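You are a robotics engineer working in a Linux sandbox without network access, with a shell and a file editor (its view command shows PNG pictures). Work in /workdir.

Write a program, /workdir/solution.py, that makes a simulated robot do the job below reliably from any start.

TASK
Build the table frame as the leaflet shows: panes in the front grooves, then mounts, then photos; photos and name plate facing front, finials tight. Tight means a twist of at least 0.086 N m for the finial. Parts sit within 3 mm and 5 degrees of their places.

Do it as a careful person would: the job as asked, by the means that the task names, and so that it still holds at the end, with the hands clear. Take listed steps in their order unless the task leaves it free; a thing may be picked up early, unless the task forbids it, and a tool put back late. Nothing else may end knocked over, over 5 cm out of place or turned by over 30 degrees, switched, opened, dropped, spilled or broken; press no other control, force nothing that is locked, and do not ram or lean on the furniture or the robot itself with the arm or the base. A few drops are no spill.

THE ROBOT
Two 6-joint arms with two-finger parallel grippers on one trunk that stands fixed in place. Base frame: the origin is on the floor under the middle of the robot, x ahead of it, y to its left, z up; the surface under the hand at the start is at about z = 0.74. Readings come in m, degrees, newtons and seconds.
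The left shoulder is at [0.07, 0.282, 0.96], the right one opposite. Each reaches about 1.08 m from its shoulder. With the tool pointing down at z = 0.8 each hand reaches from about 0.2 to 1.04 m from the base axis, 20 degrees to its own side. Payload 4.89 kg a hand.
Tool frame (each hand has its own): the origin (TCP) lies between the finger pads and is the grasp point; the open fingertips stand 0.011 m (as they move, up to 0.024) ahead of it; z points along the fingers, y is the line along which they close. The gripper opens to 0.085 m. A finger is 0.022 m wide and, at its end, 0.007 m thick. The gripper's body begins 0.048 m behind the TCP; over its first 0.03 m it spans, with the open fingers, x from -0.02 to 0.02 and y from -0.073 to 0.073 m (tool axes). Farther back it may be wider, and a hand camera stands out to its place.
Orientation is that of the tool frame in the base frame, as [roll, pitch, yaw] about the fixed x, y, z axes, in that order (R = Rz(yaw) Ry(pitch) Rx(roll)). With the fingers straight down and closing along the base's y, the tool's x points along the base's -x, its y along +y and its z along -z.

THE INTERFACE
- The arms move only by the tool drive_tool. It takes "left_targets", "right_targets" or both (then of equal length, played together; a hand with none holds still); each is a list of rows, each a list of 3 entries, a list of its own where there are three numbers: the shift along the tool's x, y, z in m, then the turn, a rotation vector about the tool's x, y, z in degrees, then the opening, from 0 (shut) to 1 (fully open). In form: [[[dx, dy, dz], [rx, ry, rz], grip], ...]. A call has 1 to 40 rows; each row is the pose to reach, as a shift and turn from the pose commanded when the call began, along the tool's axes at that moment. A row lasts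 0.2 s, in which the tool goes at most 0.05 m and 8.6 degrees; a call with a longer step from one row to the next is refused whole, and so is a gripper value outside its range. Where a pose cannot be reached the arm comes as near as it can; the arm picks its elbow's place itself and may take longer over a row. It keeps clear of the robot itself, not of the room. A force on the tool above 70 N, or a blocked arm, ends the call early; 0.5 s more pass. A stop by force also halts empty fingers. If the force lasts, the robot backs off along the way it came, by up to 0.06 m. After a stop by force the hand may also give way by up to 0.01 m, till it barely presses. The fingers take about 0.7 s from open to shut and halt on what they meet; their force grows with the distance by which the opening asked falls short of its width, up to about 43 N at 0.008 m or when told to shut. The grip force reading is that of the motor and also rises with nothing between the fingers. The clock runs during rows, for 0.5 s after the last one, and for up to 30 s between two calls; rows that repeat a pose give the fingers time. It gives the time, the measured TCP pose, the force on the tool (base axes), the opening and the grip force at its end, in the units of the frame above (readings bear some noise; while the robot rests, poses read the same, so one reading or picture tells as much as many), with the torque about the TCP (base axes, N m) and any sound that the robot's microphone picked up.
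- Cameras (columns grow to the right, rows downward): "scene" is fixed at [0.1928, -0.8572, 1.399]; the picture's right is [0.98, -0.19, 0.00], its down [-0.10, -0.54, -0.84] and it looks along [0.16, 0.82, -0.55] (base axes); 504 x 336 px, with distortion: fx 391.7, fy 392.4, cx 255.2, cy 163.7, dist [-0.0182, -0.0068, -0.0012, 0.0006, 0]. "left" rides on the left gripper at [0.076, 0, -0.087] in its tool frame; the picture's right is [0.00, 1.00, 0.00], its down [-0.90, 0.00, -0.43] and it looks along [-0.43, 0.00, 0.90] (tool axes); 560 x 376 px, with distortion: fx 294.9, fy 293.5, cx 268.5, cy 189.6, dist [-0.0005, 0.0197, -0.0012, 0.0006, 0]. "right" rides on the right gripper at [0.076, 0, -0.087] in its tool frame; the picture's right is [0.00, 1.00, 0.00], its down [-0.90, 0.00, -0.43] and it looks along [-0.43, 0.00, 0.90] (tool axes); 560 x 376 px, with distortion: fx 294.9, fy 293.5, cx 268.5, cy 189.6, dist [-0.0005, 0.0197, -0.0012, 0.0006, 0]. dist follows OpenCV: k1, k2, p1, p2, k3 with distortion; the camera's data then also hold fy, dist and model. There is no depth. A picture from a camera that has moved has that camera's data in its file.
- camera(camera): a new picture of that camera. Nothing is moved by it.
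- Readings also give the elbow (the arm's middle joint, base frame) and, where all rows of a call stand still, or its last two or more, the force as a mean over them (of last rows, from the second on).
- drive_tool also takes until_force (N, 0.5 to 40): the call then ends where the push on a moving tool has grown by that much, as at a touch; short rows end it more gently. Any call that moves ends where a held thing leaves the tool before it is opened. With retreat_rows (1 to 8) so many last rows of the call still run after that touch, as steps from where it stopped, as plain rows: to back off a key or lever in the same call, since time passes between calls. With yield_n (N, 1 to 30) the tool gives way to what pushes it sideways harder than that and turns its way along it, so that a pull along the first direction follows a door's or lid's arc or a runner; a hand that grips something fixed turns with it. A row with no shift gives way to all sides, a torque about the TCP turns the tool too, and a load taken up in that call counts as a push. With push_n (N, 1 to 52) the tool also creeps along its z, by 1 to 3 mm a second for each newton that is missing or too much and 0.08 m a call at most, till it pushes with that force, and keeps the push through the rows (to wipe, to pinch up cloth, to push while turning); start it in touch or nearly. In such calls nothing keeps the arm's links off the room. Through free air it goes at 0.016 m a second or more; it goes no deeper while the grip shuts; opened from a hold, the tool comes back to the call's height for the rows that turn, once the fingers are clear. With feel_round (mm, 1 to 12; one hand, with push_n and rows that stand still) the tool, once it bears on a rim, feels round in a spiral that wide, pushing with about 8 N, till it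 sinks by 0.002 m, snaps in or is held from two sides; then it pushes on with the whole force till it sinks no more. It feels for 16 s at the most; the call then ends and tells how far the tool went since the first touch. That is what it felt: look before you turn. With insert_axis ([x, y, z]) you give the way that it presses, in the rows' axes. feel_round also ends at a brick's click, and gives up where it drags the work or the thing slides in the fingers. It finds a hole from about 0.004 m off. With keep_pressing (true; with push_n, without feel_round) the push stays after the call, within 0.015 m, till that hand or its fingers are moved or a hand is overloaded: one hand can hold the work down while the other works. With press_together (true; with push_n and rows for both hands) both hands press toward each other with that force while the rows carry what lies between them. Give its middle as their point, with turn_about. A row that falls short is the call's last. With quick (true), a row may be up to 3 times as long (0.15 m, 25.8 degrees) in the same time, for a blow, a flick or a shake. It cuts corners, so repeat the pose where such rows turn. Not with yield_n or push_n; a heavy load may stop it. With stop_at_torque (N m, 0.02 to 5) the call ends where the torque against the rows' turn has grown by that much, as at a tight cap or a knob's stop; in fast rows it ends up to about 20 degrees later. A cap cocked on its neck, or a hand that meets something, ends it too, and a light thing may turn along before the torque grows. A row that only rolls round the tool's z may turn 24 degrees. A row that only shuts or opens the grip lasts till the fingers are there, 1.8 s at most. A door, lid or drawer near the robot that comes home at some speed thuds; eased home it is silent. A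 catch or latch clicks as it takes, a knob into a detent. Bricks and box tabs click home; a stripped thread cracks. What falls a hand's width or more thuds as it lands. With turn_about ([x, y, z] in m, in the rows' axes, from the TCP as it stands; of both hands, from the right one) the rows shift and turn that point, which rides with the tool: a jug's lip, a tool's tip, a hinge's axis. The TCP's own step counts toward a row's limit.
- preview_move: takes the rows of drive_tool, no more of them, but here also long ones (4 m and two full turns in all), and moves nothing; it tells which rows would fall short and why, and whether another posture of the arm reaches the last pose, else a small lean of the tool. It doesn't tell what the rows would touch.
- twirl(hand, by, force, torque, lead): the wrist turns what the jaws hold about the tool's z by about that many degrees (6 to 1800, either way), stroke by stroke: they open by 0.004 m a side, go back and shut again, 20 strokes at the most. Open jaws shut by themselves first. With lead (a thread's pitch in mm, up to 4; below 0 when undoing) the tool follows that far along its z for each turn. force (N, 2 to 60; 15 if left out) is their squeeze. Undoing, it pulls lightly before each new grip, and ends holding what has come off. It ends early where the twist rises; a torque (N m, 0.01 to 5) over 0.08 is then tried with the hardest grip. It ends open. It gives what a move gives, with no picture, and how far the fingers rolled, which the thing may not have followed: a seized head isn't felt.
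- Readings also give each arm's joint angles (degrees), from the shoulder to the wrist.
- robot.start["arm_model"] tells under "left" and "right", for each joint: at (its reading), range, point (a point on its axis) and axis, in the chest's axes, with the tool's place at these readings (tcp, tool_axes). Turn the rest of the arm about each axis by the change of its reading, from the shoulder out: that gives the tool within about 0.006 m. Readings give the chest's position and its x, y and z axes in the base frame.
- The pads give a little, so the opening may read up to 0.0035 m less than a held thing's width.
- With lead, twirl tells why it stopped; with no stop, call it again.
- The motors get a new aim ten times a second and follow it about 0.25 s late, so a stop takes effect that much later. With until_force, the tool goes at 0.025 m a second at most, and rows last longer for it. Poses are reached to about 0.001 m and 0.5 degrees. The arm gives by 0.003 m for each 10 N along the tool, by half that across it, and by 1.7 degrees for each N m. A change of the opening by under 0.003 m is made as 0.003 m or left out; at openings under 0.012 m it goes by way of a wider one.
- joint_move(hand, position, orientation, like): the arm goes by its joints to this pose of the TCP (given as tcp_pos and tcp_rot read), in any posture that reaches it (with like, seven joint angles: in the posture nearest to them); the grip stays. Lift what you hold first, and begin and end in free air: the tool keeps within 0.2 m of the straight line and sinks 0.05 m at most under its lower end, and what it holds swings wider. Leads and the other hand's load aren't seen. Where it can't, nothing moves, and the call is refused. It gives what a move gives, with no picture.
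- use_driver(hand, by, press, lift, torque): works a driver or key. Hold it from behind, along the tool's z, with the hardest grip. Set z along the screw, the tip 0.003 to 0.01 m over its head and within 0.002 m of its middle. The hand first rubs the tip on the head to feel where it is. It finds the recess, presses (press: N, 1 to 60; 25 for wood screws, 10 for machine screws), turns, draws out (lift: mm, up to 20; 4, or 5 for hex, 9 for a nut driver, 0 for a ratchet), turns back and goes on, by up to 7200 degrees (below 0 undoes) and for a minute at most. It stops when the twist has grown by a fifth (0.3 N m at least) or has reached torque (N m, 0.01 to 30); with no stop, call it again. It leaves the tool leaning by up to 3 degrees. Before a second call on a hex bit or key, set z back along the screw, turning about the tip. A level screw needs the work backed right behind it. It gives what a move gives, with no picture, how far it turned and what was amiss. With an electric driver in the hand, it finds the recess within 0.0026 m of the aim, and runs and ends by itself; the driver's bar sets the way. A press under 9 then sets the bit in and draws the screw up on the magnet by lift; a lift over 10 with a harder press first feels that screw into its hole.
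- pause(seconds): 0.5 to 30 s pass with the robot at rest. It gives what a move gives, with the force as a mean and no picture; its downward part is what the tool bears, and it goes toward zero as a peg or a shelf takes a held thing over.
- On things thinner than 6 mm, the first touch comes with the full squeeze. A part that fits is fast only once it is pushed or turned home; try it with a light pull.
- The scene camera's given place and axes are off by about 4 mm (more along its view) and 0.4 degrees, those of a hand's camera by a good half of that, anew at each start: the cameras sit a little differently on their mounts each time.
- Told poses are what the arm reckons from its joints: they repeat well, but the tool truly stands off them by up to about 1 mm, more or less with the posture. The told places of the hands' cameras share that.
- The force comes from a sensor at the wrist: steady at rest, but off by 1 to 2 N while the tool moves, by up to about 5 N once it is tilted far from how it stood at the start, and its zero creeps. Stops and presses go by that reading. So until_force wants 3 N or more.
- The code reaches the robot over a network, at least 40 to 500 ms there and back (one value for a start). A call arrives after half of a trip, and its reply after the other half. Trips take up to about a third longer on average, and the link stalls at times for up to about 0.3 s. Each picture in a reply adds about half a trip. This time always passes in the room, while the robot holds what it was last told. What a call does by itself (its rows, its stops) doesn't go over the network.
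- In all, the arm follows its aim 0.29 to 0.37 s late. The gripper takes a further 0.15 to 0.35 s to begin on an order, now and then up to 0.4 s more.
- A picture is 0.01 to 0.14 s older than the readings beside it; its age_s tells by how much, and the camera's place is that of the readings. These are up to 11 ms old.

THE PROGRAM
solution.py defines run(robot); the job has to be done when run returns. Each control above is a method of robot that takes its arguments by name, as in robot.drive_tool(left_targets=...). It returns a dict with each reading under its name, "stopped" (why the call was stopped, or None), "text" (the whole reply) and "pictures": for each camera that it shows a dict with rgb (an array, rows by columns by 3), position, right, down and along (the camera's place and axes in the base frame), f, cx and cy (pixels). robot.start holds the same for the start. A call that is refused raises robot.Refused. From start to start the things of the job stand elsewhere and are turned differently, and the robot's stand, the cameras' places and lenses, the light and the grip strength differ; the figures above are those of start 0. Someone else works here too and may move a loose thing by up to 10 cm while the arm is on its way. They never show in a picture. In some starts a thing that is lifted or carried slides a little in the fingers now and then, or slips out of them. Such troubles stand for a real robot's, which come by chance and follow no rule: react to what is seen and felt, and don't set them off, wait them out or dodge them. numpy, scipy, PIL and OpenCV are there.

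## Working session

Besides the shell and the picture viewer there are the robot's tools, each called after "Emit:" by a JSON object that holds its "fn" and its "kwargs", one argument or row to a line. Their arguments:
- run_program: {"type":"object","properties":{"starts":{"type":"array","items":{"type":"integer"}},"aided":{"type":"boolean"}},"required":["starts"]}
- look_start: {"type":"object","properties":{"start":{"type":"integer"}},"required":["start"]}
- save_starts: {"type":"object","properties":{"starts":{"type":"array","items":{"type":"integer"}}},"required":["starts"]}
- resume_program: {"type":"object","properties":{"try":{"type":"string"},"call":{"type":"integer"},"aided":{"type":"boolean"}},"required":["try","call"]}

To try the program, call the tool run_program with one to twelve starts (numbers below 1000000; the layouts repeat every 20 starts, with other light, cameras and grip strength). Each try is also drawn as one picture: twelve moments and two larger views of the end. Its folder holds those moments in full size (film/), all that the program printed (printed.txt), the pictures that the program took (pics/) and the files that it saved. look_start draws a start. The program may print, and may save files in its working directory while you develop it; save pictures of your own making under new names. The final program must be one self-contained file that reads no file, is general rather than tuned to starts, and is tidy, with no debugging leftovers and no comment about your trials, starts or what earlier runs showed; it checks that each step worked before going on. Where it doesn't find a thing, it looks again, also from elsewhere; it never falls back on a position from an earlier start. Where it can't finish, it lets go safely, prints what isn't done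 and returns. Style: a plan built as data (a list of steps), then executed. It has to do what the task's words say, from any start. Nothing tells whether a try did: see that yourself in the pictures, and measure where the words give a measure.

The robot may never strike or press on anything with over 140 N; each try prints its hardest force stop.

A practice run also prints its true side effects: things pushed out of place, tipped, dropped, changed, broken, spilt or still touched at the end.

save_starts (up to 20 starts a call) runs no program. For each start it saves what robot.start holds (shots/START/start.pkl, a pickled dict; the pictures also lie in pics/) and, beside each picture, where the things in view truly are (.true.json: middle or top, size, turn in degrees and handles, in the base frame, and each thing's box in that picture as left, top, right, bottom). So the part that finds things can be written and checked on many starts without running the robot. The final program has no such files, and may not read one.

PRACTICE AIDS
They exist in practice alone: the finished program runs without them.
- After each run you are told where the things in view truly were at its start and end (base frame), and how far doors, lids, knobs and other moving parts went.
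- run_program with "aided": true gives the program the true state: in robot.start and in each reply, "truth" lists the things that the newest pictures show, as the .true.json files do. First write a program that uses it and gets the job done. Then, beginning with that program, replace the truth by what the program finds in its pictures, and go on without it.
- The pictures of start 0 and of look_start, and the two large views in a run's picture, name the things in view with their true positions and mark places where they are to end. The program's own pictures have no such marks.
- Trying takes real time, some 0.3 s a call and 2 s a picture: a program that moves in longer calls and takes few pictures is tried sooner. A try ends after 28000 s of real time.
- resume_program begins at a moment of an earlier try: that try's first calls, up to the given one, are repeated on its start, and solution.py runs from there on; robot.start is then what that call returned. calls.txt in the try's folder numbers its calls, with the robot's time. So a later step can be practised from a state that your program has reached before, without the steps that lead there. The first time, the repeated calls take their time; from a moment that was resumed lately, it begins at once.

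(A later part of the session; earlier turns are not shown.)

```bash
cd /workdir && cat src/g_recover.py src/h_steps.py src/y_plan.py src/z_run.py
```

```text
# ---------------------------------------------------------------- parts that lie askew

SHOWING_HEIGHT, LEAN_RANGE = 370, (-65, 25)


@functools.lru_cache
def all_grips(kind, lying=False):
    """Every way to grip a part over one of its edges, the surest first.

    A thin part can also be scooped: the hand is skewed against it, so one finger gets under its raised edge."""
    size, axes, grips = np.array(SIZES[kind], float), np.eye(3), []
    for (across, inward, along), sign, flip in itertools.product(itertools.permutations(range(3)), (1, -1), (1, -1)):
        width, reach = size[across], size[along] / 2 - 13
        if width > PLATE_WIDTH:
            continue
        y, z = flip * axes[across], sign * axes[inward]
        wanted = -min(0.3 * size[along], 60) if size[along] > SHEET_HEIGHT else 0
        places = [place for place in range(-120, 121, 20) if abs(place) <= max(reach, 0)]
        depths = [depth for depth in (18, 14, 10, 7) if depth < size[inward]] or [10] + [size[inward] + 0.7] * lying
        skews = (0, 20, -20, 35, -35, 45, -45) if lying and width < 4 else (0,)
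        for place, depth, slant, skew, play in itertools.product(places, depths, (0, 25, -25, 45, -45), skews, (6, 3, 2)):
            middle = size[2] / 2 * EZ + place * axes[along] + z * (depth - size[inward]) / 2
            R = np.c_[np.cross(y, z), y, z] @ turn(EY, slant) @ turn(EX, skew)
            opening = round(width / np.cos(skew * DEG) + depth * abs(np.sin(skew * DEG)) + 2 * play)
            cost = abs(place - wanted) / 40 + abs(slant) / 20 + abs(skew) / 20 - depth / 4 - play / 2
            hand = backed(Pose(middle * MM, R), fingertip(width) - depth / 2 * np.cos(skew * DEG))
            grips.append((cost, Grip(hand, opening, width)))
    return [grip for _, grip in sorted(grips, key=lambda pair: pair[0])]


def lies_flat(part):
    return SIZES[part.name][2] == SHEET_HEIGHT and abs(part.pose.R[2, 0]) > 0.999


def border_grips(part):
    """A mount that lies flat can be pinched across its border, with one finger in its window."""
    if part.name != "mount" or not lies_flat(part):
        return []
    z, grips = -EX * np.sign(part.pose.R[2, 0]), []
    sides = [(EY, (SHEET_WIDTH - BORDER) / 2, place * EZ) for place in (0, 15, -15, 30, -30)]
    sides += [(EZ, (SHEET_HEIGHT - BORDER) / 2, place * EY) for place in (0, 12, -12)]
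    for (y, distance, along), side, flip in itertools.product(sides, (1, -1), (1, -1)):
        tips = Pose((SHEET_HEIGHT / 2 * EZ + side * distance * y + along + z) * MM, np.c_[np.cross(flip * y, z), flip * y, z])
        grips.append(Grip(backed(tips, fingertip(BORDER)), BORDER + 8, BORDER))
    return grips


Push = namedtuple("Push", "cost arm hand opening ahead gap length")
Push.__doc__ = """A way to push a flat sheet of this length by the gap (mm) along ahead, from this pose of the hand."""
PUSH_FORCE, TIP_LEAN = 12, 3.6


def pushes(cell, sheet):
    """The ways to push a flat sheet against something fixed with the sides of both fingertips.
    The hand leans a little, so that the tips' leading edges meet the sheet's edge at half its height."""
    obstacles, floor = cell.obstacles(but=sheet), sheet.middle[2] - 4 * MM
    fixed = cKDTree(np.vstack([body.bulk for body in (cell.base, *cell.fixtures)]))
    low = obstacles.data[obstacles.data[:, 2] < floor + 9 * MM]
    for axis, sign in itertools.product((1, 2), (1, -1)):
        length, width, ahead = SIZES[sheet.name][axis], SIZES[sheet.name][3 - axis], sign * sheet.pose.R[:, axis]
        edge = Pose(sheet.middle - ahead * length / 2 * MM, np.c_[ahead, np.cross(EZ, ahead), EZ])
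        points = edge.inverse()(low) / MM
        points = points[(np.abs(points[:, 1]) < width / 2) & (points[:, 0] > length - 4)]
        stop = points[points[:, 0] < points[:, 0].min(initial=length + 250) + 1.5]
        if not len(stop) or fixed.query(edge(stop * MM))[0].max() > 2 * MM:
            continue
        gap, contact = max(stop[:, 0].min() - length, 0), stop[:, 1].mean()
        way = [(-3, 0, 100), (-3, 0, 50), (-3, 0, 15), *((x, 0, 0) for x in np.linspace(-3, gap, 8))]
        way += [(gap + length * (1 - np.cos(a)), 0, length * np.sin(a)) for a in np.linspace(0, np.pi / 2, 10)]
        for opening, yaw, arm in itertools.product((60, 40, 20), (0, 180), cell.arms.values()):
            aside = np.clip(contact, *np.multiply((-1, 1), (width - opening) / 2 - 5))
            R = edge.R @ turn(EY, -TIP_LEAN) @ pointing(yaw)
            hand = backed(Pose(edge(mm(-11, aside, -0.7)), R), fingertip(opening))
            room = min(arm.room(hand.shifted(edge.R @ mm(*at)), opening, obstacles, floor - 2 * MM) for at in way)
            cost = gap + 10 * max(abs(contact - aside) - opening / 2, 0) - opening / 2 + 20 * (arm is not cell.arm_for(hand))
            if room > 1.5 and not any(hand.near(failed, 8, 12) for failed in cell.failed_grips):
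                yield Push(cost, arm, hand, opening, ahead, gap, length)


def raise_sheet(cell, sheet):
    """Wedge a flat sheet, too wide for the fingers, against something fixed and walk its near edge up till it stands."""
    push = min(pushes(cell, sheet), key=lambda push: push.cost, default=None)
    if not push:
        raise Missing(f"the {sheet.name} lies where the fingers cannot get at it")
    _, arm, hand, arm.opening, ahead, gap, length = push
    print("  push", arm.name, cell.offset(hand), push[3:])  #D
    cell.park(arm.other)
    cell.failed_grips.append(hand)
    arm.go(hand.shifted(mm(0, 0, 50) - ahead * 3 * MM), cell.level(CLEAR + 70))
    cell.lose(sheet, sheet.pose)
    if arm.shift(z=-46, step=10, until_force=8) or not arm.shift(z=-8, step=0.5, until_force=3):
        raise Trouble(f"the fingers do not come down beside the {sheet.name}")
    arm.move(arm.tool.shifted(mm(0, 0, 0.2)))
    unloaded = arm.reading("ft_force")
    print("  down", st(hand.step_to(arm.tool)), unloaded)  #D
    if not arm.move(arm.aim.shifted(ahead * (gap + 30) * MM), step=3, until_force=PUSH_FORCE):
        raise Trouble(f"nothing stops the {sheet.name}")
    print("  wedged", st(hand.step_to(arm.tool)), arm.reading("ft_force"))  #D
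    shift, across = arm.tool.p - hand.p, np.cross(EZ, ahead)
    foot, reach = Pose(arm.tool.p + ahead * (length - 2) * MM, hand.R), length - 4
    for angle in (0, 0, 3, *range(6, 91, 6)):
        spoke = turn(across, angle) @ -ahead
        if arm.move(foot.shifted(spoke * reach * MM), step=5):
            arm.move(foot.shifted(spoke * reach * MM), step=5)
        force = (arm.reading("ft_force") - unloaded) @ spoke
        reach += 0.17 * (force - PUSH_FORCE)
        print("  raise", angle, round(force, 1), round(reach, 1), arm.reading("ft_force") - unloaded, (arm.tool.p - foot.p) / MM)  #D
        if angle % 30 == 0: arm.look()  #D
        if reach < length - 14:
            raise Trouble(f"the {sheet.name} slid off the fingertips")
    arm.shift(z=8, step=1)
    arm.look()  #D
    arm.shift(z=40)
    arm.look()  #D
    pivot = Pose(sheet.middle + ahead * length / 2 * MM)
    standing = pivot @ Pose(R=turn(across, 90)) @ pivot.inverse() @ sheet.pose
    sheet.pose = standing.shifted(ahead * (shift @ ahead - 1.4 * MM) - EZ * 1.4 * MM)
    cell.fallen.remove(sheet)
    cell.loose.append(sheet)


def examine(cell, arm):
    """Show both sides of the load to the other hand's camera, to see how and which way round it is held."""
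    part, ways = arm.load, ways_round(arm.load.name)
    merits = np.zeros(len(ways))
    for yaw in (-90, 90):
        cell.park(arm.other)
        arm.go(cell.hand_at(0, 0, SHOWING_HEIGHT, yaw * arm.side))
        pictures = watch(cell, arm, (-170, 150, SHOWING_HEIGHT, -40, 32), unsure=True)
        merits += [likeness(pictures, Part(part.name, part.pose @ way)) for way in ways]
    print("  examine", merits, pp(arm.held))  #D
    cell.park(arm.other)
    if merits.max() > merits[0] + 0.1:
        arm.held = arm.held @ ways[merits.argmax()]


def meeting(cell, giver, has, wanted):
    """A pose of the giving hand, which has the part in one grip, at which the other can take it by the wanted one.
    The two hands lean toward each other, high over the frame. None if the grips do not go together."""
    taker = has.hand.inverse() @ wanted.hand
    if not 55 < taker.tilt < 133:
        return None
    own = hand_shape(round(has.width) + 12).bulk
    if min(hand_shape(wanted.opening).distance(backed(taker, back).inverse()(own)) for back in (0, 25, 50)) < 5 * MM:
        return None
    across, up = unit(EZ - taker.R[:, 2]) * giver.other.side, -unit(EZ + taker.R[:, 2])
    for yaw in (0, 25, -25):
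        hand = cell.at(-40, 0, SHOWING_HEIGHT, yaw) @ Pose(R=[np.cross(across, up), across, up]) @ Pose(-taker.p / 2)
        if giver.posture(hand).in_reach and giver.other.posture(hand @ taker).in_reach:
            return hand
    return None


def hand_over(cell, giver, grips):
    """Pass the load to the other hand, by the first of these grips that the giving hand leaves free."""
    taker, part, has = giver.other, giver.load, Grip(giver.held.inverse(), 0, giver.width)
    for grip in grips:
        hand = meeting(cell, giver, has, grip)
        if hand:
            break
    else:
        raise Trouble(f"the {part.name} cannot be passed to the other hand")
    print("  hand over", pp(grip.hand), grip[1:], pp(hand))  #D
    giver.go(hand)
    part.pose, taker.opening = giver.load_pose, grip.opening
    taker.go(backed(part.pose @ grip.hand, 130))
    taker.move(backed(part.pose @ grip.hand, 50))
    take(cell, taker, part, grip)
    taker.look(); cell.robot.camera(camera="scene")  #D
    giver.load = None
    giver.grip(min(giver.width + 12, FULL_OPENING))
    giver.move(backed(giver.aim, 130), step=15)
    cell.park(giver)
    return taker


def regrip(cell, arm, facing):
    """Pass the load from hand to hand till one of them has it in its usual grip. Returns that arm."""
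    kind = arm.load.name
    examine(cell, arm)
    for _ in range(5):
        own = usual_grip(kind, arm, facing)
        for way in alike(kind):
            if (arm.held @ way).inverse().near(own.hand, 22 if kind == "rail" else 9, 13):
                arm.held, arm.load.astray = arm.held @ way, False
                return arm
        direct = usual_grips(kind, arm.other, facing, alike(kind))
        roundabout = (grip for grip in all_grips(kind) if meeting(cell, arm.other, grip, own))
        arm = hand_over(cell, arm, itertools.chain(direct, roundabout, all_grips(kind)))
    raise Trouble(f"the {kind} cannot be turned the right way")


def upright_lean(axis):
    """The lean of the hand at which a finial stands upright, from its axis in the hand."""
    return -np.arctan2(axis[0], -axis[2]) / DEG


def finial_grips(finial):
    """Ways to grip a finial that is not on its foot. Best are those in which the hand can tip it upright."""
    axis, middle, grips = finial.pose.R[:, 2], finial.pose(mm(0, 0, FINIAL_HEIGHT / 2 - FINIAL_WAIST)), []
    heading, height = np.arctan2(axis[1], axis[0]) / DEG, np.interp(abs(axis[2]), (0, 1), (FINIAL_WIDTH, FINIAL_HEIGHT)) / 2
    for yaw, lean, roll, aside, play in itertools.product(
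            heading + np.arange(0, 360, 15), (25, 15, 0, -25, -45), (0, 20, -20), (0, 4, -4), (6, 3)):
        R = pointing(yaw, lean) @ turn(EX, roll)
        endwise, wanted = abs(axis @ R[:, 1]), upright_lean(axis @ R)
        opening = round(FINIAL_WIDTH * np.sqrt(max(1 - endwise ** 2, 0)) + FINIAL_HEIGHT * endwise + 2 * play)
        depth = min((height - 1.5 - np.abs(R[2, :2]) @ (11, opening / 2 + 7.5)) / -R[2, 2], 7)
        if depth > 1 and (roll == 0 or endwise < 0.4):
            hand = backed(Pose(middle + turn(EZ, yaw)[:, 0] * aside * MM, R), fingertip(FINIAL_WIDTH) - depth)
            left = abs(wanted - np.clip(wanted, *LEAN_RANGE)) + 30 * endwise if endwise < 0.3 else 140 - 60 * endwise
            cost = left + abs(roll) + 3 * abs(aside) - 4 * play - 2 * depth
            grips.append((cost, Grip(finial.pose.inverse() @ hand, opening, FINIAL_WIDTH)))
    return [grip for _, grip in sorted(grips, key=lambda pair: pair[0])]


def stand_up(cell, arm):
    """Set a finial down on a free spot, tipping the hand so that it comes as near upright as can be."""
    finial, axis, obstacles = arm.load, arm.held.R[:, 2], cell.obstacles()
    middle, opening = arm.held(mm(0, 0, FINIAL_HEIGHT / 2 - FINIAL_WAIST)), round(arm.width) + 12
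    best = np.clip(upright_lean(axis), *LEAN_RANGE) if abs(axis[1]) < 0.3 else 0
    for lean, y, x in itertools.product((best, max(best, -55), 0), (120, 90, 150, 60, 30, 0, -30), (-115, -100, -135)):
        R = cell.base.pose.R @ pointing(90 * arm.side, lean)
        hand = Pose(cell.at(x, y * arm.side, MAT + 16).p - R @ middle, R)
        if min(arm.room(hand.shifted(mm(0, 0, up)), opening, obstacles, cell.level(MAT - 6)) for up in (0, 30, 60)) > 6:
            break
    else:
        raise Trouble("there is no room to set the finial down")
    print("  stand", upright_lean(axis), lean, pp(arm.held), cell.offset(hand))  #D
    arm.go(hand.shifted(mm(0, 0, 110)), cell.level(CLEAR + 60))
    arm.move(hand.shifted(mm(0, 0, 10)), step=15, until_force=6)
    arm.shift(z=-22, step=1, until_force=4)
    print("  stood", cell.offset(arm.load_pose), arm.reading("ft_force"))  #D
    release(cell, arm, opening, 35)
    cell.fallen.remove(finial)
    cell.loose.append(finial)
    finial.astray = False
    arm.shift(z=100)


def stand_back(cell):
    """Open empty fingers and park both hands."""
    for arm in sorted(cell.arms.values(), key=lambda arm: arm.load is not None):
        arm.aim = arm.tool
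        if not arm.load and arm.opening == 0:
            arm.grip(min(arm.width + 10, FULL_OPENING))
        arm.move(arm.aim.shifted(mm(0, 0, 40)) if arm.load else backed(arm.aim, 50), step=10)
        cell.park(arm)


def put_down(cell):
    """Set what a parked hand holds down where it came from or, failing that, right under the hand."""
    for arm in cell.arms.values():
        if arm.load:
            above = arm.hand_for(arm.load.home).shifted(mm(0, 0, CLEAR + BASE_HEIGHT))
            if above.R[2, 2] < -0.9 and arm.posture(above).in_reach:
                arm.go(above)
            arm.shift(z=-400, step=4, until_force=4)
            release(cell, arm, min(arm.width + 12, FULL_OPENING))
            cell.park(arm)


# ---------------------------------------------------------------- the steps

TIGHT = 0.12


def post_tops(cell):
    posts = {place: part for (kind, place), part in cell.built.items() if kind.endswith("post")}
    return np.array([cell.offset(posts[place].pose @ Pose(mm(0, 0, POST_HEIGHT))) for place in sorted(posts)])


def seat_for(cell, kind, place):
    """Where a part belongs. Parts that go on the posts follow these as they were seen to stand."""
    if kind.endswith("post"):
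        return cell.at(0, POST_Y[place], 0, 180 if place == len(POST_Y) - 1 else 0)
    if kind == "name plate":
        return cell.at(SLOT_X, 0, -SLOT_DEPTH)
    tops = post_tops(cell)
    if kind == "finial":
        return cell.at(*tops[place] + (0, 0, RAIL_HEIGHT + FINIAL_WAIST))
    if kind == "rail":
        slope, x = np.polyfit(tops[:, 1], tops[:, 0], 1)
        return cell.at(x, tops[:, 1].mean(), POST_HEIGHT, -np.arctan(slope) / DEG)
    (x, y, _), (dx, dy, _) = tops[place:place + 2].mean(axis=0), tops[place] - tops[place + 1]
    groove = {"pane": -1, "mount": 0}.get(kind, 1)
    return cell.at(x + groove * GROOVE_PITCH, y, 0, -np.arctan2(dx, dy) / DEG)


def set_post(cell, kind, seat):
    arm = fetch(cell, kind, seat)
    feel_in(cell, arm, seat, Fitting(TENON + 12, TENON, 6, (0.45, 0.45)))
    lower(arm, seat, force=15)
    return confirm(cell, arm, release(cell, arm, 38), seat)


def slide_sheet(cell, kind, seat):
    """A sheet with a neighbour behind it is let go just above that one, and slides down the rest."""
    arm = fetch(cell, kind, seat)
    feel_in(cell, arm, seat, Fitting(POST_HEIGHT + STUD + 12, POST_HEIGHT, SHEET_WIDTH / 2, (0.45, 0.6)))
    if kind.endswith("photo"):
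        lower(arm, seat, force=5)
    else:
        tips = arm.held.inverse()(mm((-11, 0, fingertip(3)), (11, 0, fingertip(3))))[:, 2].min() / MM
        lower(arm, seat, height=SHEET_HEIGHT - tips + 1.5)
    return confirm(cell, arm, release(cell, arm, 14), seat)


def lay_rail(cell, kind, seat):
    arm = fetch(cell, kind, seat)
    feel_in(cell, arm, seat, Fitting(STUD + 12, STUD, POST_Y[0], (0.7, 0.5)))
    lower(arm, seat, force=10)
    return confirm(cell, arm, release(cell, arm, 36), seat)


def set_plate(cell, kind, seat):
    """The slot is too close to the frame for fingers on the plate's faces, so they hold its ends."""
    arm = fetch(cell, kind, seat)
    feel_in(cell, arm, seat, Fitting(SLOT_DEPTH + 12, SLOT_DEPTH, PLATE_WIDTH / 2, (0.5, 0.4)))
    lower(arm, seat, force=6)
    return confirm(cell, arm, release(cell, arm, FULL_OPENING), seat)


def pick_finial(cell, seat):
    """Pick up a finial: from straight above if it is on its foot and has room, else in any way, as astray."""
    finial = cell.nearest("finial", seat)
    arm = cell.arm_for(finial.pose)
    if not finial.astray:
        inspect(cell, arm, finial)
    if finial.pose.tilt < 20:
        finial.pose, usual = Pose(finial.pose.p), usual_grip("finial", arm)
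        grips = [usual._replace(hand=Pose(R=turn(EZ, yaw * arm.side)) @ usual.hand) for yaw in (0, 20, -20, 45, 70, 90)]
        with contextlib.suppress(Missing):
            pick_up(cell, [arm], finial, grips)
            arm.held, finial.astray = Pose(arm.held.p, usual.hand.R.T), False
            return arm
    finial.astray = True
    return pick_up(cell, [arm, arm.other], finial, finial_grips(finial))


def fetch_finial(cell, seat):
    """Get a finial into a hand from straight above; one that lies is stood on its foot first. Returns the arm."""
    for _ in range(7):
        arm = cell.laden or pick_finial(cell, seat)
        if not arm.load.astray:
            return arm
        stand_up(cell, arm)
    raise Trouble("the finial does not stay on its foot")


def screw_finial(cell, kind, seat):
    """Set the finial on the end of its stud and twirl it down till the twist has risen."""
    thread = STUD - RAIL_HEIGHT
    fitting = Fitting(thread + 12, thread, 0, (0.5, 0.5))
    started = [part for part in cell.loose if np.linalg.norm((part.pose.p - seat.p)[:2]) < 3 * MM]
    if started:
        arm, finial = cell.arm_for(seat), started[0]
        cell.park(arm.other)
        finial.pose = Pose([*seat.p[:2], finial.pose.p[2]], seat.R)
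        take(cell, arm, finial, usual_grip(kind, arm))
    else:
        arm = fetch_finial(cell, seat)
        carry(cell, arm, seat @ Pose(mm(0, 0, fitting.above)))
        watch(cell, arm, viewpoint_for(cell, arm, kind, seat))
        cell.park(arm.other)
        steady(arm, seat @ Pose(mm(0, 0, thread + 3)), fitting)
        arm.shift(z=-12, step=1, until_force=4)
        print("  on stud", st(seat.step_to(arm.load_pose)))  #D
    finial, centred = arm.load, arm.tool
    cell.lose(finial, arm.load_pose)
    arm.opening = FINIAL_WIDTH + 9
    for _ in range(4):
        reply = arm.call("twirl", hand=arm.name, by=900, lead=1.0, torque=TIGHT)
        print("  twirl", st(centred.step_to(arm.tool)), reply["stopped"])  #D
        arm.aim = arm.tool
        if reply["stopped"]:
            break
        arm.move(Pose([*centred.p[:2], arm.tool.p[2]], centred.R))
    if "torque" not in (reply["stopped"] or ""):
        raise Trouble("the finial does not come tight")
    arm.move(backed(arm.aim, 60), step=15)
    return confirm(cell, arm, finial, seat)


# ---------------------------------------------------------------- the plan

Step = namedtuple("Step", "action kind place")

PLAN = [
    Step(set_post, "double post", 2), Step(set_post, "end post", 3),
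    Step(set_post, "double post", 1), Step(set_post, "end post", 0),
    Step(slide_sheet, "hill photo", 0), Step(slide_sheet, "boat photo", 1), Step(slide_sheet, "sunset photo", 2),
    *(Step(slide_sheet, "mount", bay) for bay in range(3)),
    *(Step(slide_sheet, "pane", bay) for bay in range(3)),
    Step(lay_rail, "rail", 0),
    *(Step(screw_finial, "finial", place) for place in (1, 0, 2, 3)),
    Step(set_plate, "name plate", 0),
]
ATTEMPTS = 12


def perform(cell, step):
    """Do one step. After a mishap the hands stand back, what has fallen is found, and the step is tried anew."""
    seat, tries_with_load = seat_for(cell, step.kind, step.place), 0
    for attempt in range(ATTEMPTS):
        try:
            if attempt:
                stand_back(cell)
            if tries_with_load >= 3:
                put_down(cell)
            while cell.fallen:
                part = cell.fallen[0]
                found = cell.seek(part, seat)
                cell.fallen.remove(part)
                if found and step.kind != "finial" and part.pose.near(seat, 2.5, 4):
                    cell.loose.remove(part)
                    return part, seat
            return step.action(cell, step.kind, seat), seat
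        except (Trouble, cell.robot.Refused) as trouble:
            print(f"{step.kind} {step.place + 1}: {trouble}")
            tries_with_load = tries_with_load + 1 if cell.laden else 0
    raise Missing(f"the {step.kind} could not be fitted in {ATTEMPTS} attempts")


def build(cell):
    for step in PLAN:
        if (step.kind, step.place) not in cell.built:
            print("STEP", step.kind, step.place, REC.n)  #D
            part, seat = perform(cell, step)
            part.pose = Pose([*part.pose.p[:2], seat.p[2]], seat.R)
            cell.built[step.kind, step.place] = part
            cell.failed_grips.clear()
            snapshot(cell, PLAN.index(step))  #D


def run(robot):
    cell = Cell(robot)
    try:
        cell.survey()
        build(cell)
    except (Trouble, Missing, robot.Refused) as trouble:
        print(f"Stopping: {trouble}")
    for tidy_up in (stand_back, put_down) if cell.base else ():
        with contextlib.suppress(Trouble, robot.Refused):
            tidy_up(cell)
    undone = [f"{step.kind} {step.place + 1}" for step in PLAN if (step.kind, step.place) not in cell.built]
    print("Not done: " + ", ".join(undone) if undone else "The frame is built.")
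```

```bash
cd /workdir && cat dev/t49.py; echo ------; cat dev/t47.py; echo -----; cat dev/rec.py; echo -----; cat dev/e10.py; echo ----; cat dev/e9.py; echo ----; cat dev/h.py
```

```text
exec(open('/workdir/dev/t47.py').read().split("if __name__")[0])
def depth_in(shape, points):
    return np.minimum(points - shape.blocks[:, :1], shape.blocks[:, 1:] - points).min(axis=-1).max(initial=-1)
def edge_pixels(picture, body, others):
    points, normals = picture.edge_samples(body, others)
    return picture.project(body.pose(points)), normals
def fresh_share(pictures, part, known, trees):
    found=total=old=0
    for picture,(pixels0,normals0,tree) in zip(pictures,trees):
        pixels,normals=edge_pixels(picture,part,known)
        if not len(pixels): continue
        d,near=tree.query(pixels,k=6,distance_upper_bound=5); near=near%len(pixels0)
        same=((d<5)&(np.abs(((pixels0[near]-pixels[:,None])*normals[:,None]).sum(-1))<1.3)&(np.abs((normals0[near]*normals[:,None]).sum(-1))>0.95)).any(axis=1)
        offset,strength=picture.nearest_edges(pixels,normals,0.8)
        found+=(strength*(np.abs(offset)<0.9))[~same].sum(); total+=(~same).sum(); old+=same.sum()
    return found/max(total,1),old/max(total+old,1)
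for i in eval(sys.argv[1]):
    if i>=len(C): break
    run,n,T=C[i]; cell,kind,P,x,y=case(run,n); known=cell.known; earlier=cell.first_pictures
    boxes=[(s,Pose(p,R)) for s,p,R in pickle.load(open('/tmp/boxes/%d.pkl'%i,'rb'))]
    size, middle = mm(*SIZES[kind]), Pose(mm(0, 0, SIZES[kind][2] / 2)); outline=box_outline(size); tried=[]; found=[]
    solid=Shape().solid_box(*(np.array(SIZES[kind][:2])/2),-SIZES[kind][2]/2,SIZES[kind][2]/2,5).bulk
    trees=[]
    for p in P:
        e=[edge_pixels(p,b,known) for b in known if len(b.shape.points)]; px=np.vstack([a for a,b in e]+[np.full((1,2),-99)]); nn=np.vstack([b for a,b in e]+[np.zeros((1,2))]); trees.append((px,nn,cKDTree(px)))
    around_=cKDTree(np.vstack([b.bulk for b in known]))
    t=time.time()
    for k,(s,box) in enumerate(boxes):
        if len(tried)==12: break
        pts=box(solid); z=pts[:,2].min()
        if z<cell.level(TABLE-4) or any(body.encloses(box.p) for body in known if isinstance(body, Part)) or any(np.linalg.norm(box.p - place) < 4 * MM for place in tried): continue
        pen=max(depth_in(b.shape,b.pose.inverse()(pts)) for b in cell.frame if len(b.shape.blocks))/MM
        gap=min(z-cell.level(MAT),around_.query(pts)[0].min())/MM
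        if pen>4 or gap>(25 if kind.endswith('post') else 7): continue
        tried.append(box.p); res=[]
        for way in ways_round(kind) if kind.endswith("post") else [Pose()]:
            part = Part(kind, box @ middle.inverse() @ way)
            share = fit(P, [part], {part: spread(3, 3)}, known, reaches=(2.5, 1.5, 1, 0.8))[part]
            res.append((share,part))
        share,part=max(res,key=lambda r:r[0])
        points, tangents = (part.pose @ middle)(outline.points)[None], outline.tangents @ part.pose.R.T
        now, before = (edge_scores(views, points, tangents, 1.2)[0] for views in (P, earlier))
        fr,old=fresh_share(P,part,known,trees)
        faces=part.bulk[::3]; col=np.vstack([p.colours(faces)[p.sees(faces,[part,*known])] for p in P]); 
        found.append((k,cell.offset(Pose(part.middle)).round().astype(int).tolist(),share,now,before,fr,old,pen,gap,np.median(tint(col,0,1)) if len(col) else 0,(tint(col,0,1)>0.03).mean() if len(col) else 0,lacks_brass(P,part)))
    pickle.dump((kind,T,found),open('/tmp/boxes/r%d.pkl'%i,'wb'))
------
# benchmark of locate alone on stray parts
exec(open('/workdir/dev/h.py').read())
import re,ast,builtins,time
C=[('014_start16',67,(-29,-81,10)),('014_start16',150,(-104,-180,-6)),('014_start16',275,(-74,-222,-10)),('014_start16',444,(34,-236,-11)),('014_start16',521,(-36,92,10)),('014_start16',673,(-51,4,-7)),('014_start16',738,(-26,386,-29)),
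('014_start17',67,(-26,-163,83)),('014_start17',413,(98,-345,14)),('014_start17',521,(-42,124,4)),
('014_start18',67,(-18,-138,83)),('014_start18',183,(-233,-239,-2)),('014_start18',237,(-75,489,-32)),('014_start18',388,(18,-341,8)),('014_start18',550,(133,-261,-29)),
('014_start19',162,(-160,-245,63)),('014_start19',255,(-11,158,77)),('014_start19',342,(-13,-224,32)),('014_start19',499,(120,-251,-19)),('014_start19',631,(-48,274,-11)),
('014_start2',103,(1,-92,10)),('014_start2',311,(112,178,-11)),('014_start2',516,(23,-285,-19)),('014_start2',710,(130,-113,-29)),('014_start2',787,(-46,102,21)),
('015_start100',574,(-150,3,-23)),('015_start102',1061,(-14,578,-41)),('015_start104',431,(-75,35,-24)),('015_start104',804,(-72,-37,-14)),('015_start108',621,(-55,2,-29)),
('018_start127',269,'?'),('022_start140',310,'?'),('022_start140',394,'?'),('022_start140',2433,'?'),('022_start142',287,'?'),('022_start142',376,'?'),('022_start142',681,'?'),('022_start143',88,'?'),('022_start143',108,'?'),('022_start143',1332,'?'),
('022_start141',220,None),('022_start141',244,None),('022_start141',266,None),('022_start141',298,None),('022_start141',331,None),('022_start141',443,None),('022_start141',568,None)]
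def case(run,n,cache={}):
    log,files,S,dbg=rundata(run)
    kind,calls=next((m.group(1),c) for m in re.finditer(r"VIEWS '([a-z ]+)' (\[.*\])",dbg) for c in [ast.literal_eval(m.group(2))] if c and c[0]>n)
    cell=load(run,'seek%d'%n)
    if run not in cache: cache.clear(); cache[run]=first(cell)
    cell.first_pictures=cache[run]
    P=[pic(cell,c) for c in calls]
    fit(P, cell.frame + cell.loose, {p.slack: spread(0.5, 0.05) for p in P})
    if cell.fallen: x,y,_=cell.offset(Pose(cell.fallen[0].middle))
    else: x,y=cell.offset(Pose(P[0].pose.p))[:2]
    return cell,kind,P,x,y
if __name__=='__main__':
  for i in eval(sys.argv[1]):
    if i>=len(C): break
    run,n,T=C[i]; cell,kind,P,x,y=case(run,n)
    out=[]; print=lambda *a: out.append(' '.join(str(x) for x in a))
    t=time.time(); part=cell.find_stray(kind,P,x,y); print=builtins.print
    m=part and cell.offset(Pose(part.middle)).round().astype(int).tolist()
    v='?' if T=='?' else ('OK' if not part else 'GHOST') if T is None else 'MISS' if not part else 'OK' if np.linalg.norm(np.subtract(m,T))<3.5 else 'BAD'
    print(i,run[4:],n,kind,v,m,T if v in('BAD','MISS') else '',[re.search(r'\[.*?\]',o).group(0) for o in out if 'locate' in o][-1:],round(time.time()-t),flush=True)
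-----


import pickle as _pk, time as _tm, base64 as _b64
class Rec:
    def __init__(s, r):
        global REC
        REC=s; s.r=r; s.start=r.start; s.Refused=r.Refused; s.log=[('start',{},s.strip(r.start))]; s.t0=_tm.time(); s.n=0; s.fits=[]; s.states=[]
    def strip(s,o):
        o=dict(o); o['pictures']={c:{k:v for k,v in p.items() if k!='rgb'} for c,p in o.get('pictures',{}).items()}; return o
    def __getattr__(s,name):
        f=getattr(s.r,name)
        def g(**kw):
            o=f(**kw); s.n+=1
            s.log.append((name,kw,s.strip(o)))
            if name not in('camera','preview_move') and (VERBOSE or (o.get('stopped') and 'as much as was asked' not in o['text']) or 'sound' in o['text'] or 'heard' in o['text']):
                h=kw.get('hand') or ('left' if 'left_targets' in kw else 'right')
                extra=[l for l in o['text'].split('\n') if not l.startswith(('left','right','chest','clock','truth','done'))]
                print('     #%d %s %s t=%.0f'%(s.n,name[:5],h[0],o['clock']),np.round(np.array(o[h+'_tcp_pos'])*1000,1),o[h+'_tcp_rot'],'F',o[h+'_ft_force'],'w',o[h+'_gripper_width'],' | '.join(l for l in extra if not l.startswith(('hardest press','stops so far','strokes'))).replace('; the commanded pose is now the measured one','')[:300])
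            return o
        return g
    def save(s):
        _pk.dump(s.log,open('log.pkl','wb')); _pk.dump(s.fits,open('fits.pkl','wb')); _pk.dump(s.states,open('states.pkl','wb'))
VERBOSE=False
import builtins as _bi
_DBG=open('dbg.txt','w')
def print(*a):
    _bi.print(*a,file=_DBG,flush=True)
np.set_printoptions(precision=2, suppress=True, linewidth=200)
np.set_printoptions(legacy='1.25') if np.__version__[0]=='2' else 0
def st(s): return np.concatenate([s[:3]*1000,s[3:]/DEG])
def pp(P): return np.concatenate([P.p*1000,rotvec(P.R)/DEG])
_look=Arm.look
def _look2(self):
    p=_look(self); p.call=REC.n; return p
Arm.look=_look2
_fit=fit
def fit(pictures,bodies,free,*a,**k):
    r=_fit(pictures,bodies,free,*a,**k)
    REC.fits.append((REC.n,[(p.call,p.pose.p,p.pose.R) for p in pictures if p.told.p[2]<5],[(b.name,b.pose.p,b.pose.R,r[b]) for b in bodies if b.name!='pads']))
    return r
def _P(P): return (P.p.tolist(),P.R.tolist())
def _B(b): return (b.name,_P(b.pose),_P(b.home),b.astray)
def _U(t):
    b=Part(t[0],Pose(*t[1])); b.home=Pose(*t[2]); b.astray=t[3]; return b
def snapshot(cell,tag):
    REC.states.append((tag,REC.n,dict(base=_P(cell.base.pose),loose=[_B(b) for b in cell.loose],fallen=[_B(b) for b in cell.fallen],built={tuple(k):_B(b) for k,b in cell.built.items()},
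        fixtures=[(b.shape.blocks.tolist(),_P(b.pose)) for b in cell.fixtures],
        arms={s:(_P(a.mount.pose),_P(a.aim),a.opening,a.load and (_B(a.load),_P(a.held),a.least_width)) for s,a in cell.arms.items()})))
    REC.save()
def old_first(cell,run):
    import glob,os
    f='/workdir/runs/'+run; log=_pk.load(open(f+'/log.pkl','rb')); n=_pk.load(open(f+'/states.pkl','rb'))[0][1]
    files=[x for x in sorted(glob.glob(f+'/pics/*.png'),key=lambda x:int(os.path.basename(x).split('_')[0])) if not os.path.basename(x).startswith('000')]
    out=[]
    for i,x in zip([i for i,l in enumerate(log) if l[0]=='camera'],files):
        if i>n: break
        h=log[i][1]['camera']; data=dict(log[i][2]['pictures'][h]); data['rgb']=cv2.imread(x)[:,:,::-1]
        keep=cell.readings,cell.robot; cell.readings=log[i-1][2]
        class R: camera=staticmethod(lambda camera:{'pictures':{h:data}})
        cell.robot=R; out.append(cell.arms[1 if h=='left' else -1].look()); cell.readings,cell.robot=keep
    return out[1:]
def restore(cell,d):
    cell.base=Body('base',base_shape(),Pose(*d['base'])); cell.loose=[_U(t) for t in d['loose']]; cell.fallen=[_U(t) for t in d['fallen']]; cell.built={k:_U(t) for k,t in d['built'].items()}
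    cell.fixtures=[]
    for blocks,P in d['fixtures']:
        sh=Shape(); sh.blocks=np.array(blocks); cell.fixtures.append(Body('fixture',sh,Pose(*P)))
    for s,(m,aim,o,load) in d['arms'].items():
        a=cell.arms[s]; a.mount.pose=Pose(*m); a.aim=Pose(*aim); a.opening=o
        if load: a.load=_U(load[0]); a.held=Pose(*load[1]); a.least_width=load[2]
    if cell.fixtures: cell.fixtures[0].shape=jig_shape()
    if globals().get('RUN'): cell.first_pictures=old_first(cell,RUN)
_seek=Cell.seek
def _seek2(self,part,seat=None):
    snapshot(self,'seek%d'%REC.n); return _seek(self,part,seat)
Cell.seek=_seek2
-----
import traceback
def run(robot):
    r=Rec(robot); cell=Cell(r)
    try:
        try:
            if STATE: restore(cell,STATE)
            else: cell.survey(); snapshot(cell,'survey')
            build(cell)
        except (Trouble, Missing, robot.Refused) as trouble:
            print(f"Stopping: {trouble}"); print(traceback.format_exc())
        for tidy_up in (stand_back, put_down) if cell.base else ():
            with contextlib.suppress(Trouble, robot.Refused):
                tidy_up(cell)
        print('UNDONE',[f"{step.kind} {step.place + 1}" for step in PLAN if (step.kind, step.place) not in cell.built])
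    except Exception: print(traceback.format_exc())
    finally: r.save()
----
import traceback
_call=Arm.call
FUSE=[None]
def _call2(self,control,**kw):
    key=self.name+'_targets'
    if FUSE[0] is not None and self.load and self.opening==0 and key in kw:
        rows=kw[key]
        if FUSE[0]<len(rows):
            k=int(FUSE[0]); FUSE[0]=None
            rows=[r if i<k else [r[0],r[1],min(1,(self.width+7)/85)] for i,r in enumerate(rows[:k+4])]
            rows+=[rows[-1]]*2
            self.cell.readings=self.cell.robot.drive_tool(**{key:rows})
            print('  DROP',self.load.name,self.cell.offset(self.load_pose))
            self.aim=self.tool; self.cell.lose(self.load,self.load_pose); raise Trouble('dropped')
        FUSE[0]-=len(rows)
    return _call(self,control,**kw)
Arm.call=_call2
def run(robot):
    r=Rec(robot); cell=Cell(r); rng=np.random.default_rng(int(np.asarray(robot.start['pictures']['left']['rgb'],np.int64).sum())+SEED)
    try:
        if STATE: restore(cell,STATE)
        else: cell.survey(); snapshot(cell,'survey')
        for i,step in enumerate(PLAN):
            if (step.kind,step.place) in cell.built or i in SKIP: continue
            FUSE[0]=int(rng.integers(2,9) if rng.random()<0.25 else rng.integers(8,26)) if rng.random()<RATE(i) and not cell.fallen else None
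            print('STEP',i,step.kind,step.place,FUSE,r.n)
            try:
                part,seat=perform(cell,step)
                part.pose=Pose([*part.pose.p[:2],seat.p[2]],seat.R); cell.built[step.kind,step.place]=part; cell.failed_grips.clear()
            except Missing as e:
                print('  GAVE UP',e); FUSE[0]=None
                if i<4: break
                stand_back(cell); put_down(cell); cell.fallen.clear()
                for p in cell.loose:
                    if p.astray and p.name!='finial': cell.fixtures.append(p)
                cell.loose=[p for p in cell.loose if not p.astray]
                for p in cell.fixtures:
                    if not len(p.shape.blocks): p.shape.blocks=np.zeros((1,2,3))
            snapshot(cell,i)
        stand_back(cell)
    except Exception: print(traceback.format_exc())
    finally: r.save()
----
exec(open('/workdir/dev/replay.py').read())
import types
REC=types.SimpleNamespace(n=0)
_src=open('/workdir/dev/rec.py').read()
exec(_src[_src.index('def _U('):_src.index('def snapshot')]); exec(_src[_src.index('def restore'):_src.index('_seek=')])
@functools.lru_cache(2)
def rundata(run):
    f=glob.glob('/workdir/runs/%s'%run)[0]
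    log=pickle.load(open(f+'/log.pkl','rb'))
    files=[x for x in sorted(glob.glob(f+'/pics/*.png'),key=lambda x:int(os.path.basename(x).split('_')[0])) if not os.path.basename(x).startswith('000')]
    cams=[i for i,l in enumerate(log) if l[0]=='camera']
    return log,dict(zip(cams,files[len(files)-len(cams):])),pickle.load(open(f+'/states.pkl','rb')),open(f+'/dbg.txt').read()
def load(run,tag):
    log,files,S,_=rundata(run); t,n,d=[s for s in S if str(s[0])==str(tag)][0]
    o=[l[2] for l in log[:n+1] if 'left_tcp_pos' in l[2]][-1]
    cell=Cell(types.SimpleNamespace(start=o)); restore(cell,d); cell.run=run; return cell
def pic(cell,call):
    log,files,_,_=rundata(cell.run); keep=cell.readings
    cell.readings=[l[2] for l in log[:call+1] if 'left_tcp_pos' in l[2]][-1]
    h=log[call][1]['camera']; data=dict(log[call][2]['pictures'][h]); data['rgb']=cv2.imread(files[call])[:,:,::-1]
    cell.robot.camera=lambda camera: {'pictures':{h:data}}
    p=cell.arms[1 if h=='left' else -1].look(); p.call=call; p.truth=log[call][2].get('truth'); cell.readings=keep; return p
def first(cell):
    log,files,S,_=rundata(cell.run); return [pic(cell,c) for c in sorted(files) if c<=S[0][1]][1:]
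```

```bash
cd /workdir && cat dev/t50.py; ls /tmp/boxes | head -5; python3 dev/t50.py 2>&1 | cut -c1-230 | head -120; ls v | head -50; cat dev/replay.py | head -30
```

```text
import pickle,glob,numpy as np
for i in range(50):
    try: kind,T,F=pickle.load(open('/tmp/boxes/r%d.pkl'%i,'rb'))
    except FileNotFoundError: continue
    F=[f for f in F if not f[-1]]
    sc=lambda f: f[5]+f[3]-f[4]
    fmt=lambda f: f and '#%d %s sh%.2f now%.2f bef%.2f fr%.2f old%.2f red%.2f =%.2f'%(f[0],str(f[1]).replace(' ',''),*f[2:7],f[10],sc(f))
    F.sort(key=lambda f:-sc(f))
    ref=T if isinstance(T,tuple) else F[0][1] if T=='?' and F else (999,)*3
    good=[f for f in F if np.linalg.norm(np.subtract(f[1],ref))<5]; bad=[f for f in F if np.linalg.norm(np.subtract(f[1],ref))>25]
    print(i,kind[:6],'?' if T=='?' else '',fmt(good[0] if good else None),'|',fmt(bad[0] if bad else None))
0.pkl
1.pkl
10.pkl
11.pkl
12.pkl
0 double  #2 [-29,-80,8] sh0.73 now0.48 bef0.28 fr0.72 old0.10 red0.98 =0.92 | #55 [-25,-79,36] sh0.51 now0.44 bef0.16 fr0.48 old0.12 red0.92 =0.75
1 end po  #0 [-104,-179,-6] sh0.77 now0.52 bef0.10 fr0.77 old0.00 red0.97 =1.19 | #26 [-222,70,19] sh0.54 now0.46 bef0.25 fr0.54 old0.00 red0.94 =0.75
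2 hill p  #0 [-74,-222,-10] sh0.95 now0.70 bef0.10 fr0.95 old0.04 red0.98 =1.54 | #21 [-219,-85,21] sh0.54 now0.44 bef0.28 fr0.55 old0.00 red0.63 =0.71
3 mount  #0 [34,-236,-10] sh0.85 now0.79 bef0.25 fr0.85 old0.00 red0.08 =1.39 | #52 [171,-141,15] sh0.46 now0.51 bef0.22 fr0.44 old0.00 red0.46 =0.74
4 pane  #1 [-36,93,11] sh0.83 now0.58 bef0.18 fr0.83 old0.23 red0.23 =1.23 | #29 [-218,236,26] sh0.46 now0.49 bef0.19 fr0.46 old0.00 red0.77 =0.76
5 name p  #0 [-52,4,-7] sh0.99 now0.67 bef0.10 fr0.99 old0.01 red0.86 =1.56 | None
6 name p  #0 [-26,386,-28] sh0.99 now0.75 bef0.08 fr0.99 old0.00 red0.61 =1.66 | None
7 double  #0 [-26,-163,84] sh0.76 now0.58 bef0.13 fr0.76 old0.02 red0.94 =1.21 | #14 [128,181,72] sh0.63 now0.40 bef0.17 fr0.63 old0.00 red0.94 =0.86
8 mount  #0 [97,-345,14] sh0.78 now0.59 bef0.29 fr0.78 old0.00 red0.43 =1.08 | #17 [209,2,10] sh0.50 now0.54 bef0.32 fr0.50 old0.00 red0.62 =0.72
9 pane  #17 [-43,123,2] sh0.76 now0.52 bef0.16 fr0.77 old0.06 red0.23 =1.14 | #3 [-219,247,26] sh0.37 now0.52 bef0.26 fr0.37 old0.00 red0.88 =0.63
10 double  #0 [-17,-138,84] sh0.73 now0.51 bef0.09 fr0.72 old0.04 red0.92 =1.14 | #61 [-174,-226,133] sh0.47 now0.34 bef0.08 fr0.47 old0.02 red0.38 =0.73
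11 end po  #0 [-234,-239,-1] sh0.76 now0.49 bef0.05 fr0.76 old0.00 red0.93 =1.20 | #42 [-225,-243,23] sh0.43 now0.42 bef0.06 fr0.43 old0.00 red0.80 =0.79
12 end po  #0 [-74,489,-31] sh0.77 now0.51 bef0.07 fr0.77 old0.00 red0.99 =1.21 | #46 [-71,488,-7] sh0.45 now0.49 bef0.05 fr0.45 old0.01 red0.99 =0.89
13 hill p  #7 [18,-342,7] sh0.82 now0.67 bef0.17 fr0.82 old0.03 red0.04 =1.31 | #11 [-3,-319,40] sh0.58 now0.50 bef0.10 fr0.59 old0.00 red0.07 =0.99
14 mount  #21 [133,-261,-29] sh0.84 now0.78 bef0.15 fr0.83 old0.00 red0.09 =1.45 | #63 [172,-145,14] sh0.51 now0.52 bef0.21 fr0.49 old0.00 red0.33 =0.80
15 end po  #0 [-160,-245,64] sh0.85 now0.56 bef0.20 fr0.85 old0.00 red0.90 =1.21 | #18 [3,-28,60] sh0.42 now0.35 bef0.06 fr0.16 old0.43 red0.94 =0.45
16 end po  #1 [-11,158,78] sh0.73 now0.48 bef0.12 fr0.73 old0.06 red0.94 =1.10 | #18 [-188,246,92] sh0.61 now0.40 bef0.10 fr0.61 old0.00 red0.78 =0.91
17 hill p  #0 [-14,-225,33] sh0.58 now0.55 bef0.12 fr0.74 old0.07 red0.63 =1.17 | #38 [-14,-250,56] sh0.48 now0.40 bef0.11 fr0.50 old0.04 red0.47 =0.78
18 mount  #0 [120,-251,-19] sh0.82 now0.76 bef0.12 fr0.81 old0.00 red0.24 =1.45 | #118 [228,19,29] sh0.42 now0.43 bef0.14 fr0.42 old0.00 red0.44 =0.71
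19 pane  None | #0 [120,-250,-17] sh0.68 now0.68 bef0.12 fr0.68 old0.00 red0.24 =1.23
20 double  #11 [1,-93,11] sh0.75 now0.46 bef0.16 fr0.74 old0.04 red1.00 =1.04 | #9 [-146,267,39] sh0.66 now0.53 bef0.29 fr0.32 old0.60 red0.28 =0.56
21 end po  #0 [113,179,-12] sh0.60 now0.44 bef0.09 fr0.62 old0.01 red0.95 =0.98 | #13 [-188,246,92] sh0.63 now0.44 bef0.11 fr0.63 old0.00 red0.79 =0.96
22 hill p  #0 [23,-286,-19] sh0.94 now0.70 bef0.14 fr0.94 old0.02 red0.00 =1.49 | #35 [44,-270,-18] sh0.61 now0.44 bef0.12 fr0.61 old0.03 red0.04 =0.93
23 mount  #0 [130,-113,-29] sh0.86 now0.74 bef0.11 fr0.86 old0.00 red0.11 =1.49 | None
24 pane  #2 [-46,101,22] sh0.84 now0.61 bef0.26 fr0.84 old0.03 red0.07 =1.19 | #0 [130,-113,-28] sh0.90 now0.57 bef0.12 fr0.90 old0.00 red0.17 =1.36
25 name p  #0 [-150,3,-22] sh0.95 now0.75 bef0.23 fr0.95 old0.00 red0.91 =1.46 | None
26 name p  #0 [-14,578,-40] sh0.93 now0.60 bef0.04 fr0.93 old0.00 red1.00 =1.50 | #127 [-22,573,-16] sh0.46 now0.37 bef0.06 fr0.46 old0.00 red1.00 =0.76
27 rail  None | #21 [-7,-50,147] sh0.62 now0.52 bef0.20 fr0.31 old0.65 red0.33 =0.63
28 name p  #0 [-72,-37,-13] sh0.97 now0.76 bef0.17 fr0.98 old0.19 red0.87 =1.57 | None
29 name p  #0 [-55,2,-29] sh0.98 now0.62 bef0.26 fr0.98 old0.01 red0.64 =1.33 | #101 [-54,9,-5] sh0.42 now0.41 bef0.17 fr0.37 old0.11 red0.63 =0.61
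30 mount ? #25 [17,-278,-28] sh0.88 now0.76 bef0.14 fr0.87 old0.00 red0.06 =1.50 | #83 [27,-278,0] sh0.38 now0.52 bef0.10 fr0.38 old0.00 red0.03 =0.79
31 sunset ? #21 [-79,-368,-15] sh0.96 now0.69 bef0.18 fr0.96 old0.00 red0.79 =1.47 | #51 [-87,-356,16] sh0.46 now0.43 bef0.20 fr0.47 old0.00 red0.76 =0.71
32 mount ? #0 [37,182,28] sh0.82 now0.57 bef0.12 fr0.82 old0.02 red0.16 =1.27 | #1 [-218,235,19] sh0.42 now0.53 bef0.21 fr0.42 old0.00 red0.64 =0.74
33 name p ? #0 [-139,16,-28] sh0.98 now0.76 bef0.21 fr0.98 old0.00 red0.63 =1.54 | None
34 mount ? #0 [102,250,34] sh0.71 now0.52 bef0.24 fr0.72 old0.03 red0.29 =1.00 | #31 [103,269,53] sh0.56 now0.43 bef0.30 fr0.57 old0.09 red0.27 =0.69
35 mount ? #33 [4,-1,72] sh0.69 now0.51 bef0.12 fr0.37 old0.87 red0.51 =0.75 | #0 [2,34,181] sh0.44 now0.59 bef0.14 fr0.29 old0.40 red0.44 =0.74
36 pane ? #12 [-9,366,-6] sh0.72 now0.49 bef0.15 fr0.72 old0.00 red0.05 =1.06 | #0 [94,364,53] sh0.54 now0.56 bef0.35 fr0.54 old0.00 red0.29 =0.76
37 end po ? #34 [106,-218,114] sh0.62 now0.38 bef0.23 fr0.55 old0.16 red0.36 =0.70 | #6 [-3,-77,70] sh0.46 now0.43 bef0.09 fr0.15 old0.55 red1.00 =0.49
38 end po ? #16 [-131,-251,63] sh0.86 now0.51 bef0.22 fr0.86 old0.01 red0.87 =1.14 | #1 [196,-219,-2] sh0.70 now0.70 bef0.38 fr0.70 old0.00 red0.63 =1.02
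39 name p ? #0 [-138,3,-28] sh0.99 now0.75 bef0.30 fr0.99 old0.00 red0.52 =1.44 | None
40 end po  None | #45 [153,105,28] sh0.49 now0.31 bef0.23 fr0.48 old0.00 red0.57 =0.56
41 end po  None | #12 [109,338,99] sh0.47 now0.39 bef0.27 fr0.46 old0.07 red0.86 =0.59
42 end po  None | #3 [96,300,63] sh0.45 now0.52 bef0.16 fr0.32 old0.29 red0.55 =0.68
43 end po  None | #81 [13,338,101] sh0.49 now0.38 bef0.20 fr0.48 old0.10 red0.46 =0.66
44 end po  None | #72 [197,82,40] sh0.51 now0.32 bef0.17 fr0.51 old0.00 red0.29 =0.66
45 end po  None | #34 [107,293,114] sh0.49 now0.38 bef0.20 fr0.49 old0.01 red0.89 =0.66
46 end po  None | #6 [121,357,79] sh0.41 now0.38 bef0.26 fr0.42 old0.02 red1.00 =0.54
a.png
a0.png
a1.png
b.png
c.png
scene0.png
scene1.png
scene2.png
scene3.png
scene4.png
import sys; sys.path.insert(0,'/workdir/dev')
import pickle,glob,os,time,json
for _f in sorted(glob.glob('/workdir/src/[a-y]_*.py')):
    exec(compile(open(_f).read(),_f,'exec'))
np.set_printoptions(precision=2, suppress=True, linewidth=170)
def st(s): return np.concatenate([s[:3]*1000,s[3:]/DEG])
def pp(P): return np.concatenate([P.p*1000,rotvec(P.R)/DEG])
class _C: pass
def loadlog(folder):
    """returns log, list of pictures (with .arm, .call, .tool, .truth), cell"""
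    folder=glob.glob('/workdir/runs/%s'%folder)[0]
    log=pickle.load(open(folder+'/log.pkl','rb'))
    files=[f for f in sorted(glob.glob(folder+'/pics/*.png'),key=lambda f:int(os.path.basename(f).split('_')[0])) if not os.path.basename(f).startswith('000')]
    files=files[len(files)-sum(l[0]=='camera' for l in log):]
    cell=_C(); cell.readings=log[0][2]; cell.robot=_C(); cell.arms={1:Arm(cell,'left'),-1:Arm(cell,'right')}
    pics=[]; k=0
    for i,(name,kw,o) in enumerate(log):
        if name=='camera':
            h=kw['camera']; f=files[k]; k+=1; assert h in f,(h,f)
            if h=='scene': continue
            data=dict(o['pictures'][h]); data['rgb']=cv2.imread(f)[:,:,::-1]
            cell.robot.camera=lambda camera: {**cell.readings,'pictures':{h:data}}
            arm=cell.arms[1 if h=='left' else -1]
            p=arm.look(); p.arm=arm; p.call=i; p.tool=arm.tool; p.other_tool=arm.other.tool; p.truth=o.get('truth'); p.file=f; pics.append(p)
        elif 'left_tcp_pos' in o: cell.readings=o
    return log,pics,cell
def draw(p,bodies,z=2,others=(),crop=None):
    im=cv2.resize(p.rgb[:,:,::-1].astype(np.uint8),None,fx=z,fy=z,interpolation=cv2.INTER_CUBIC)
    for b in bodies:
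        pts,n=p.edge_samples(b,[*bodies,*others])
```

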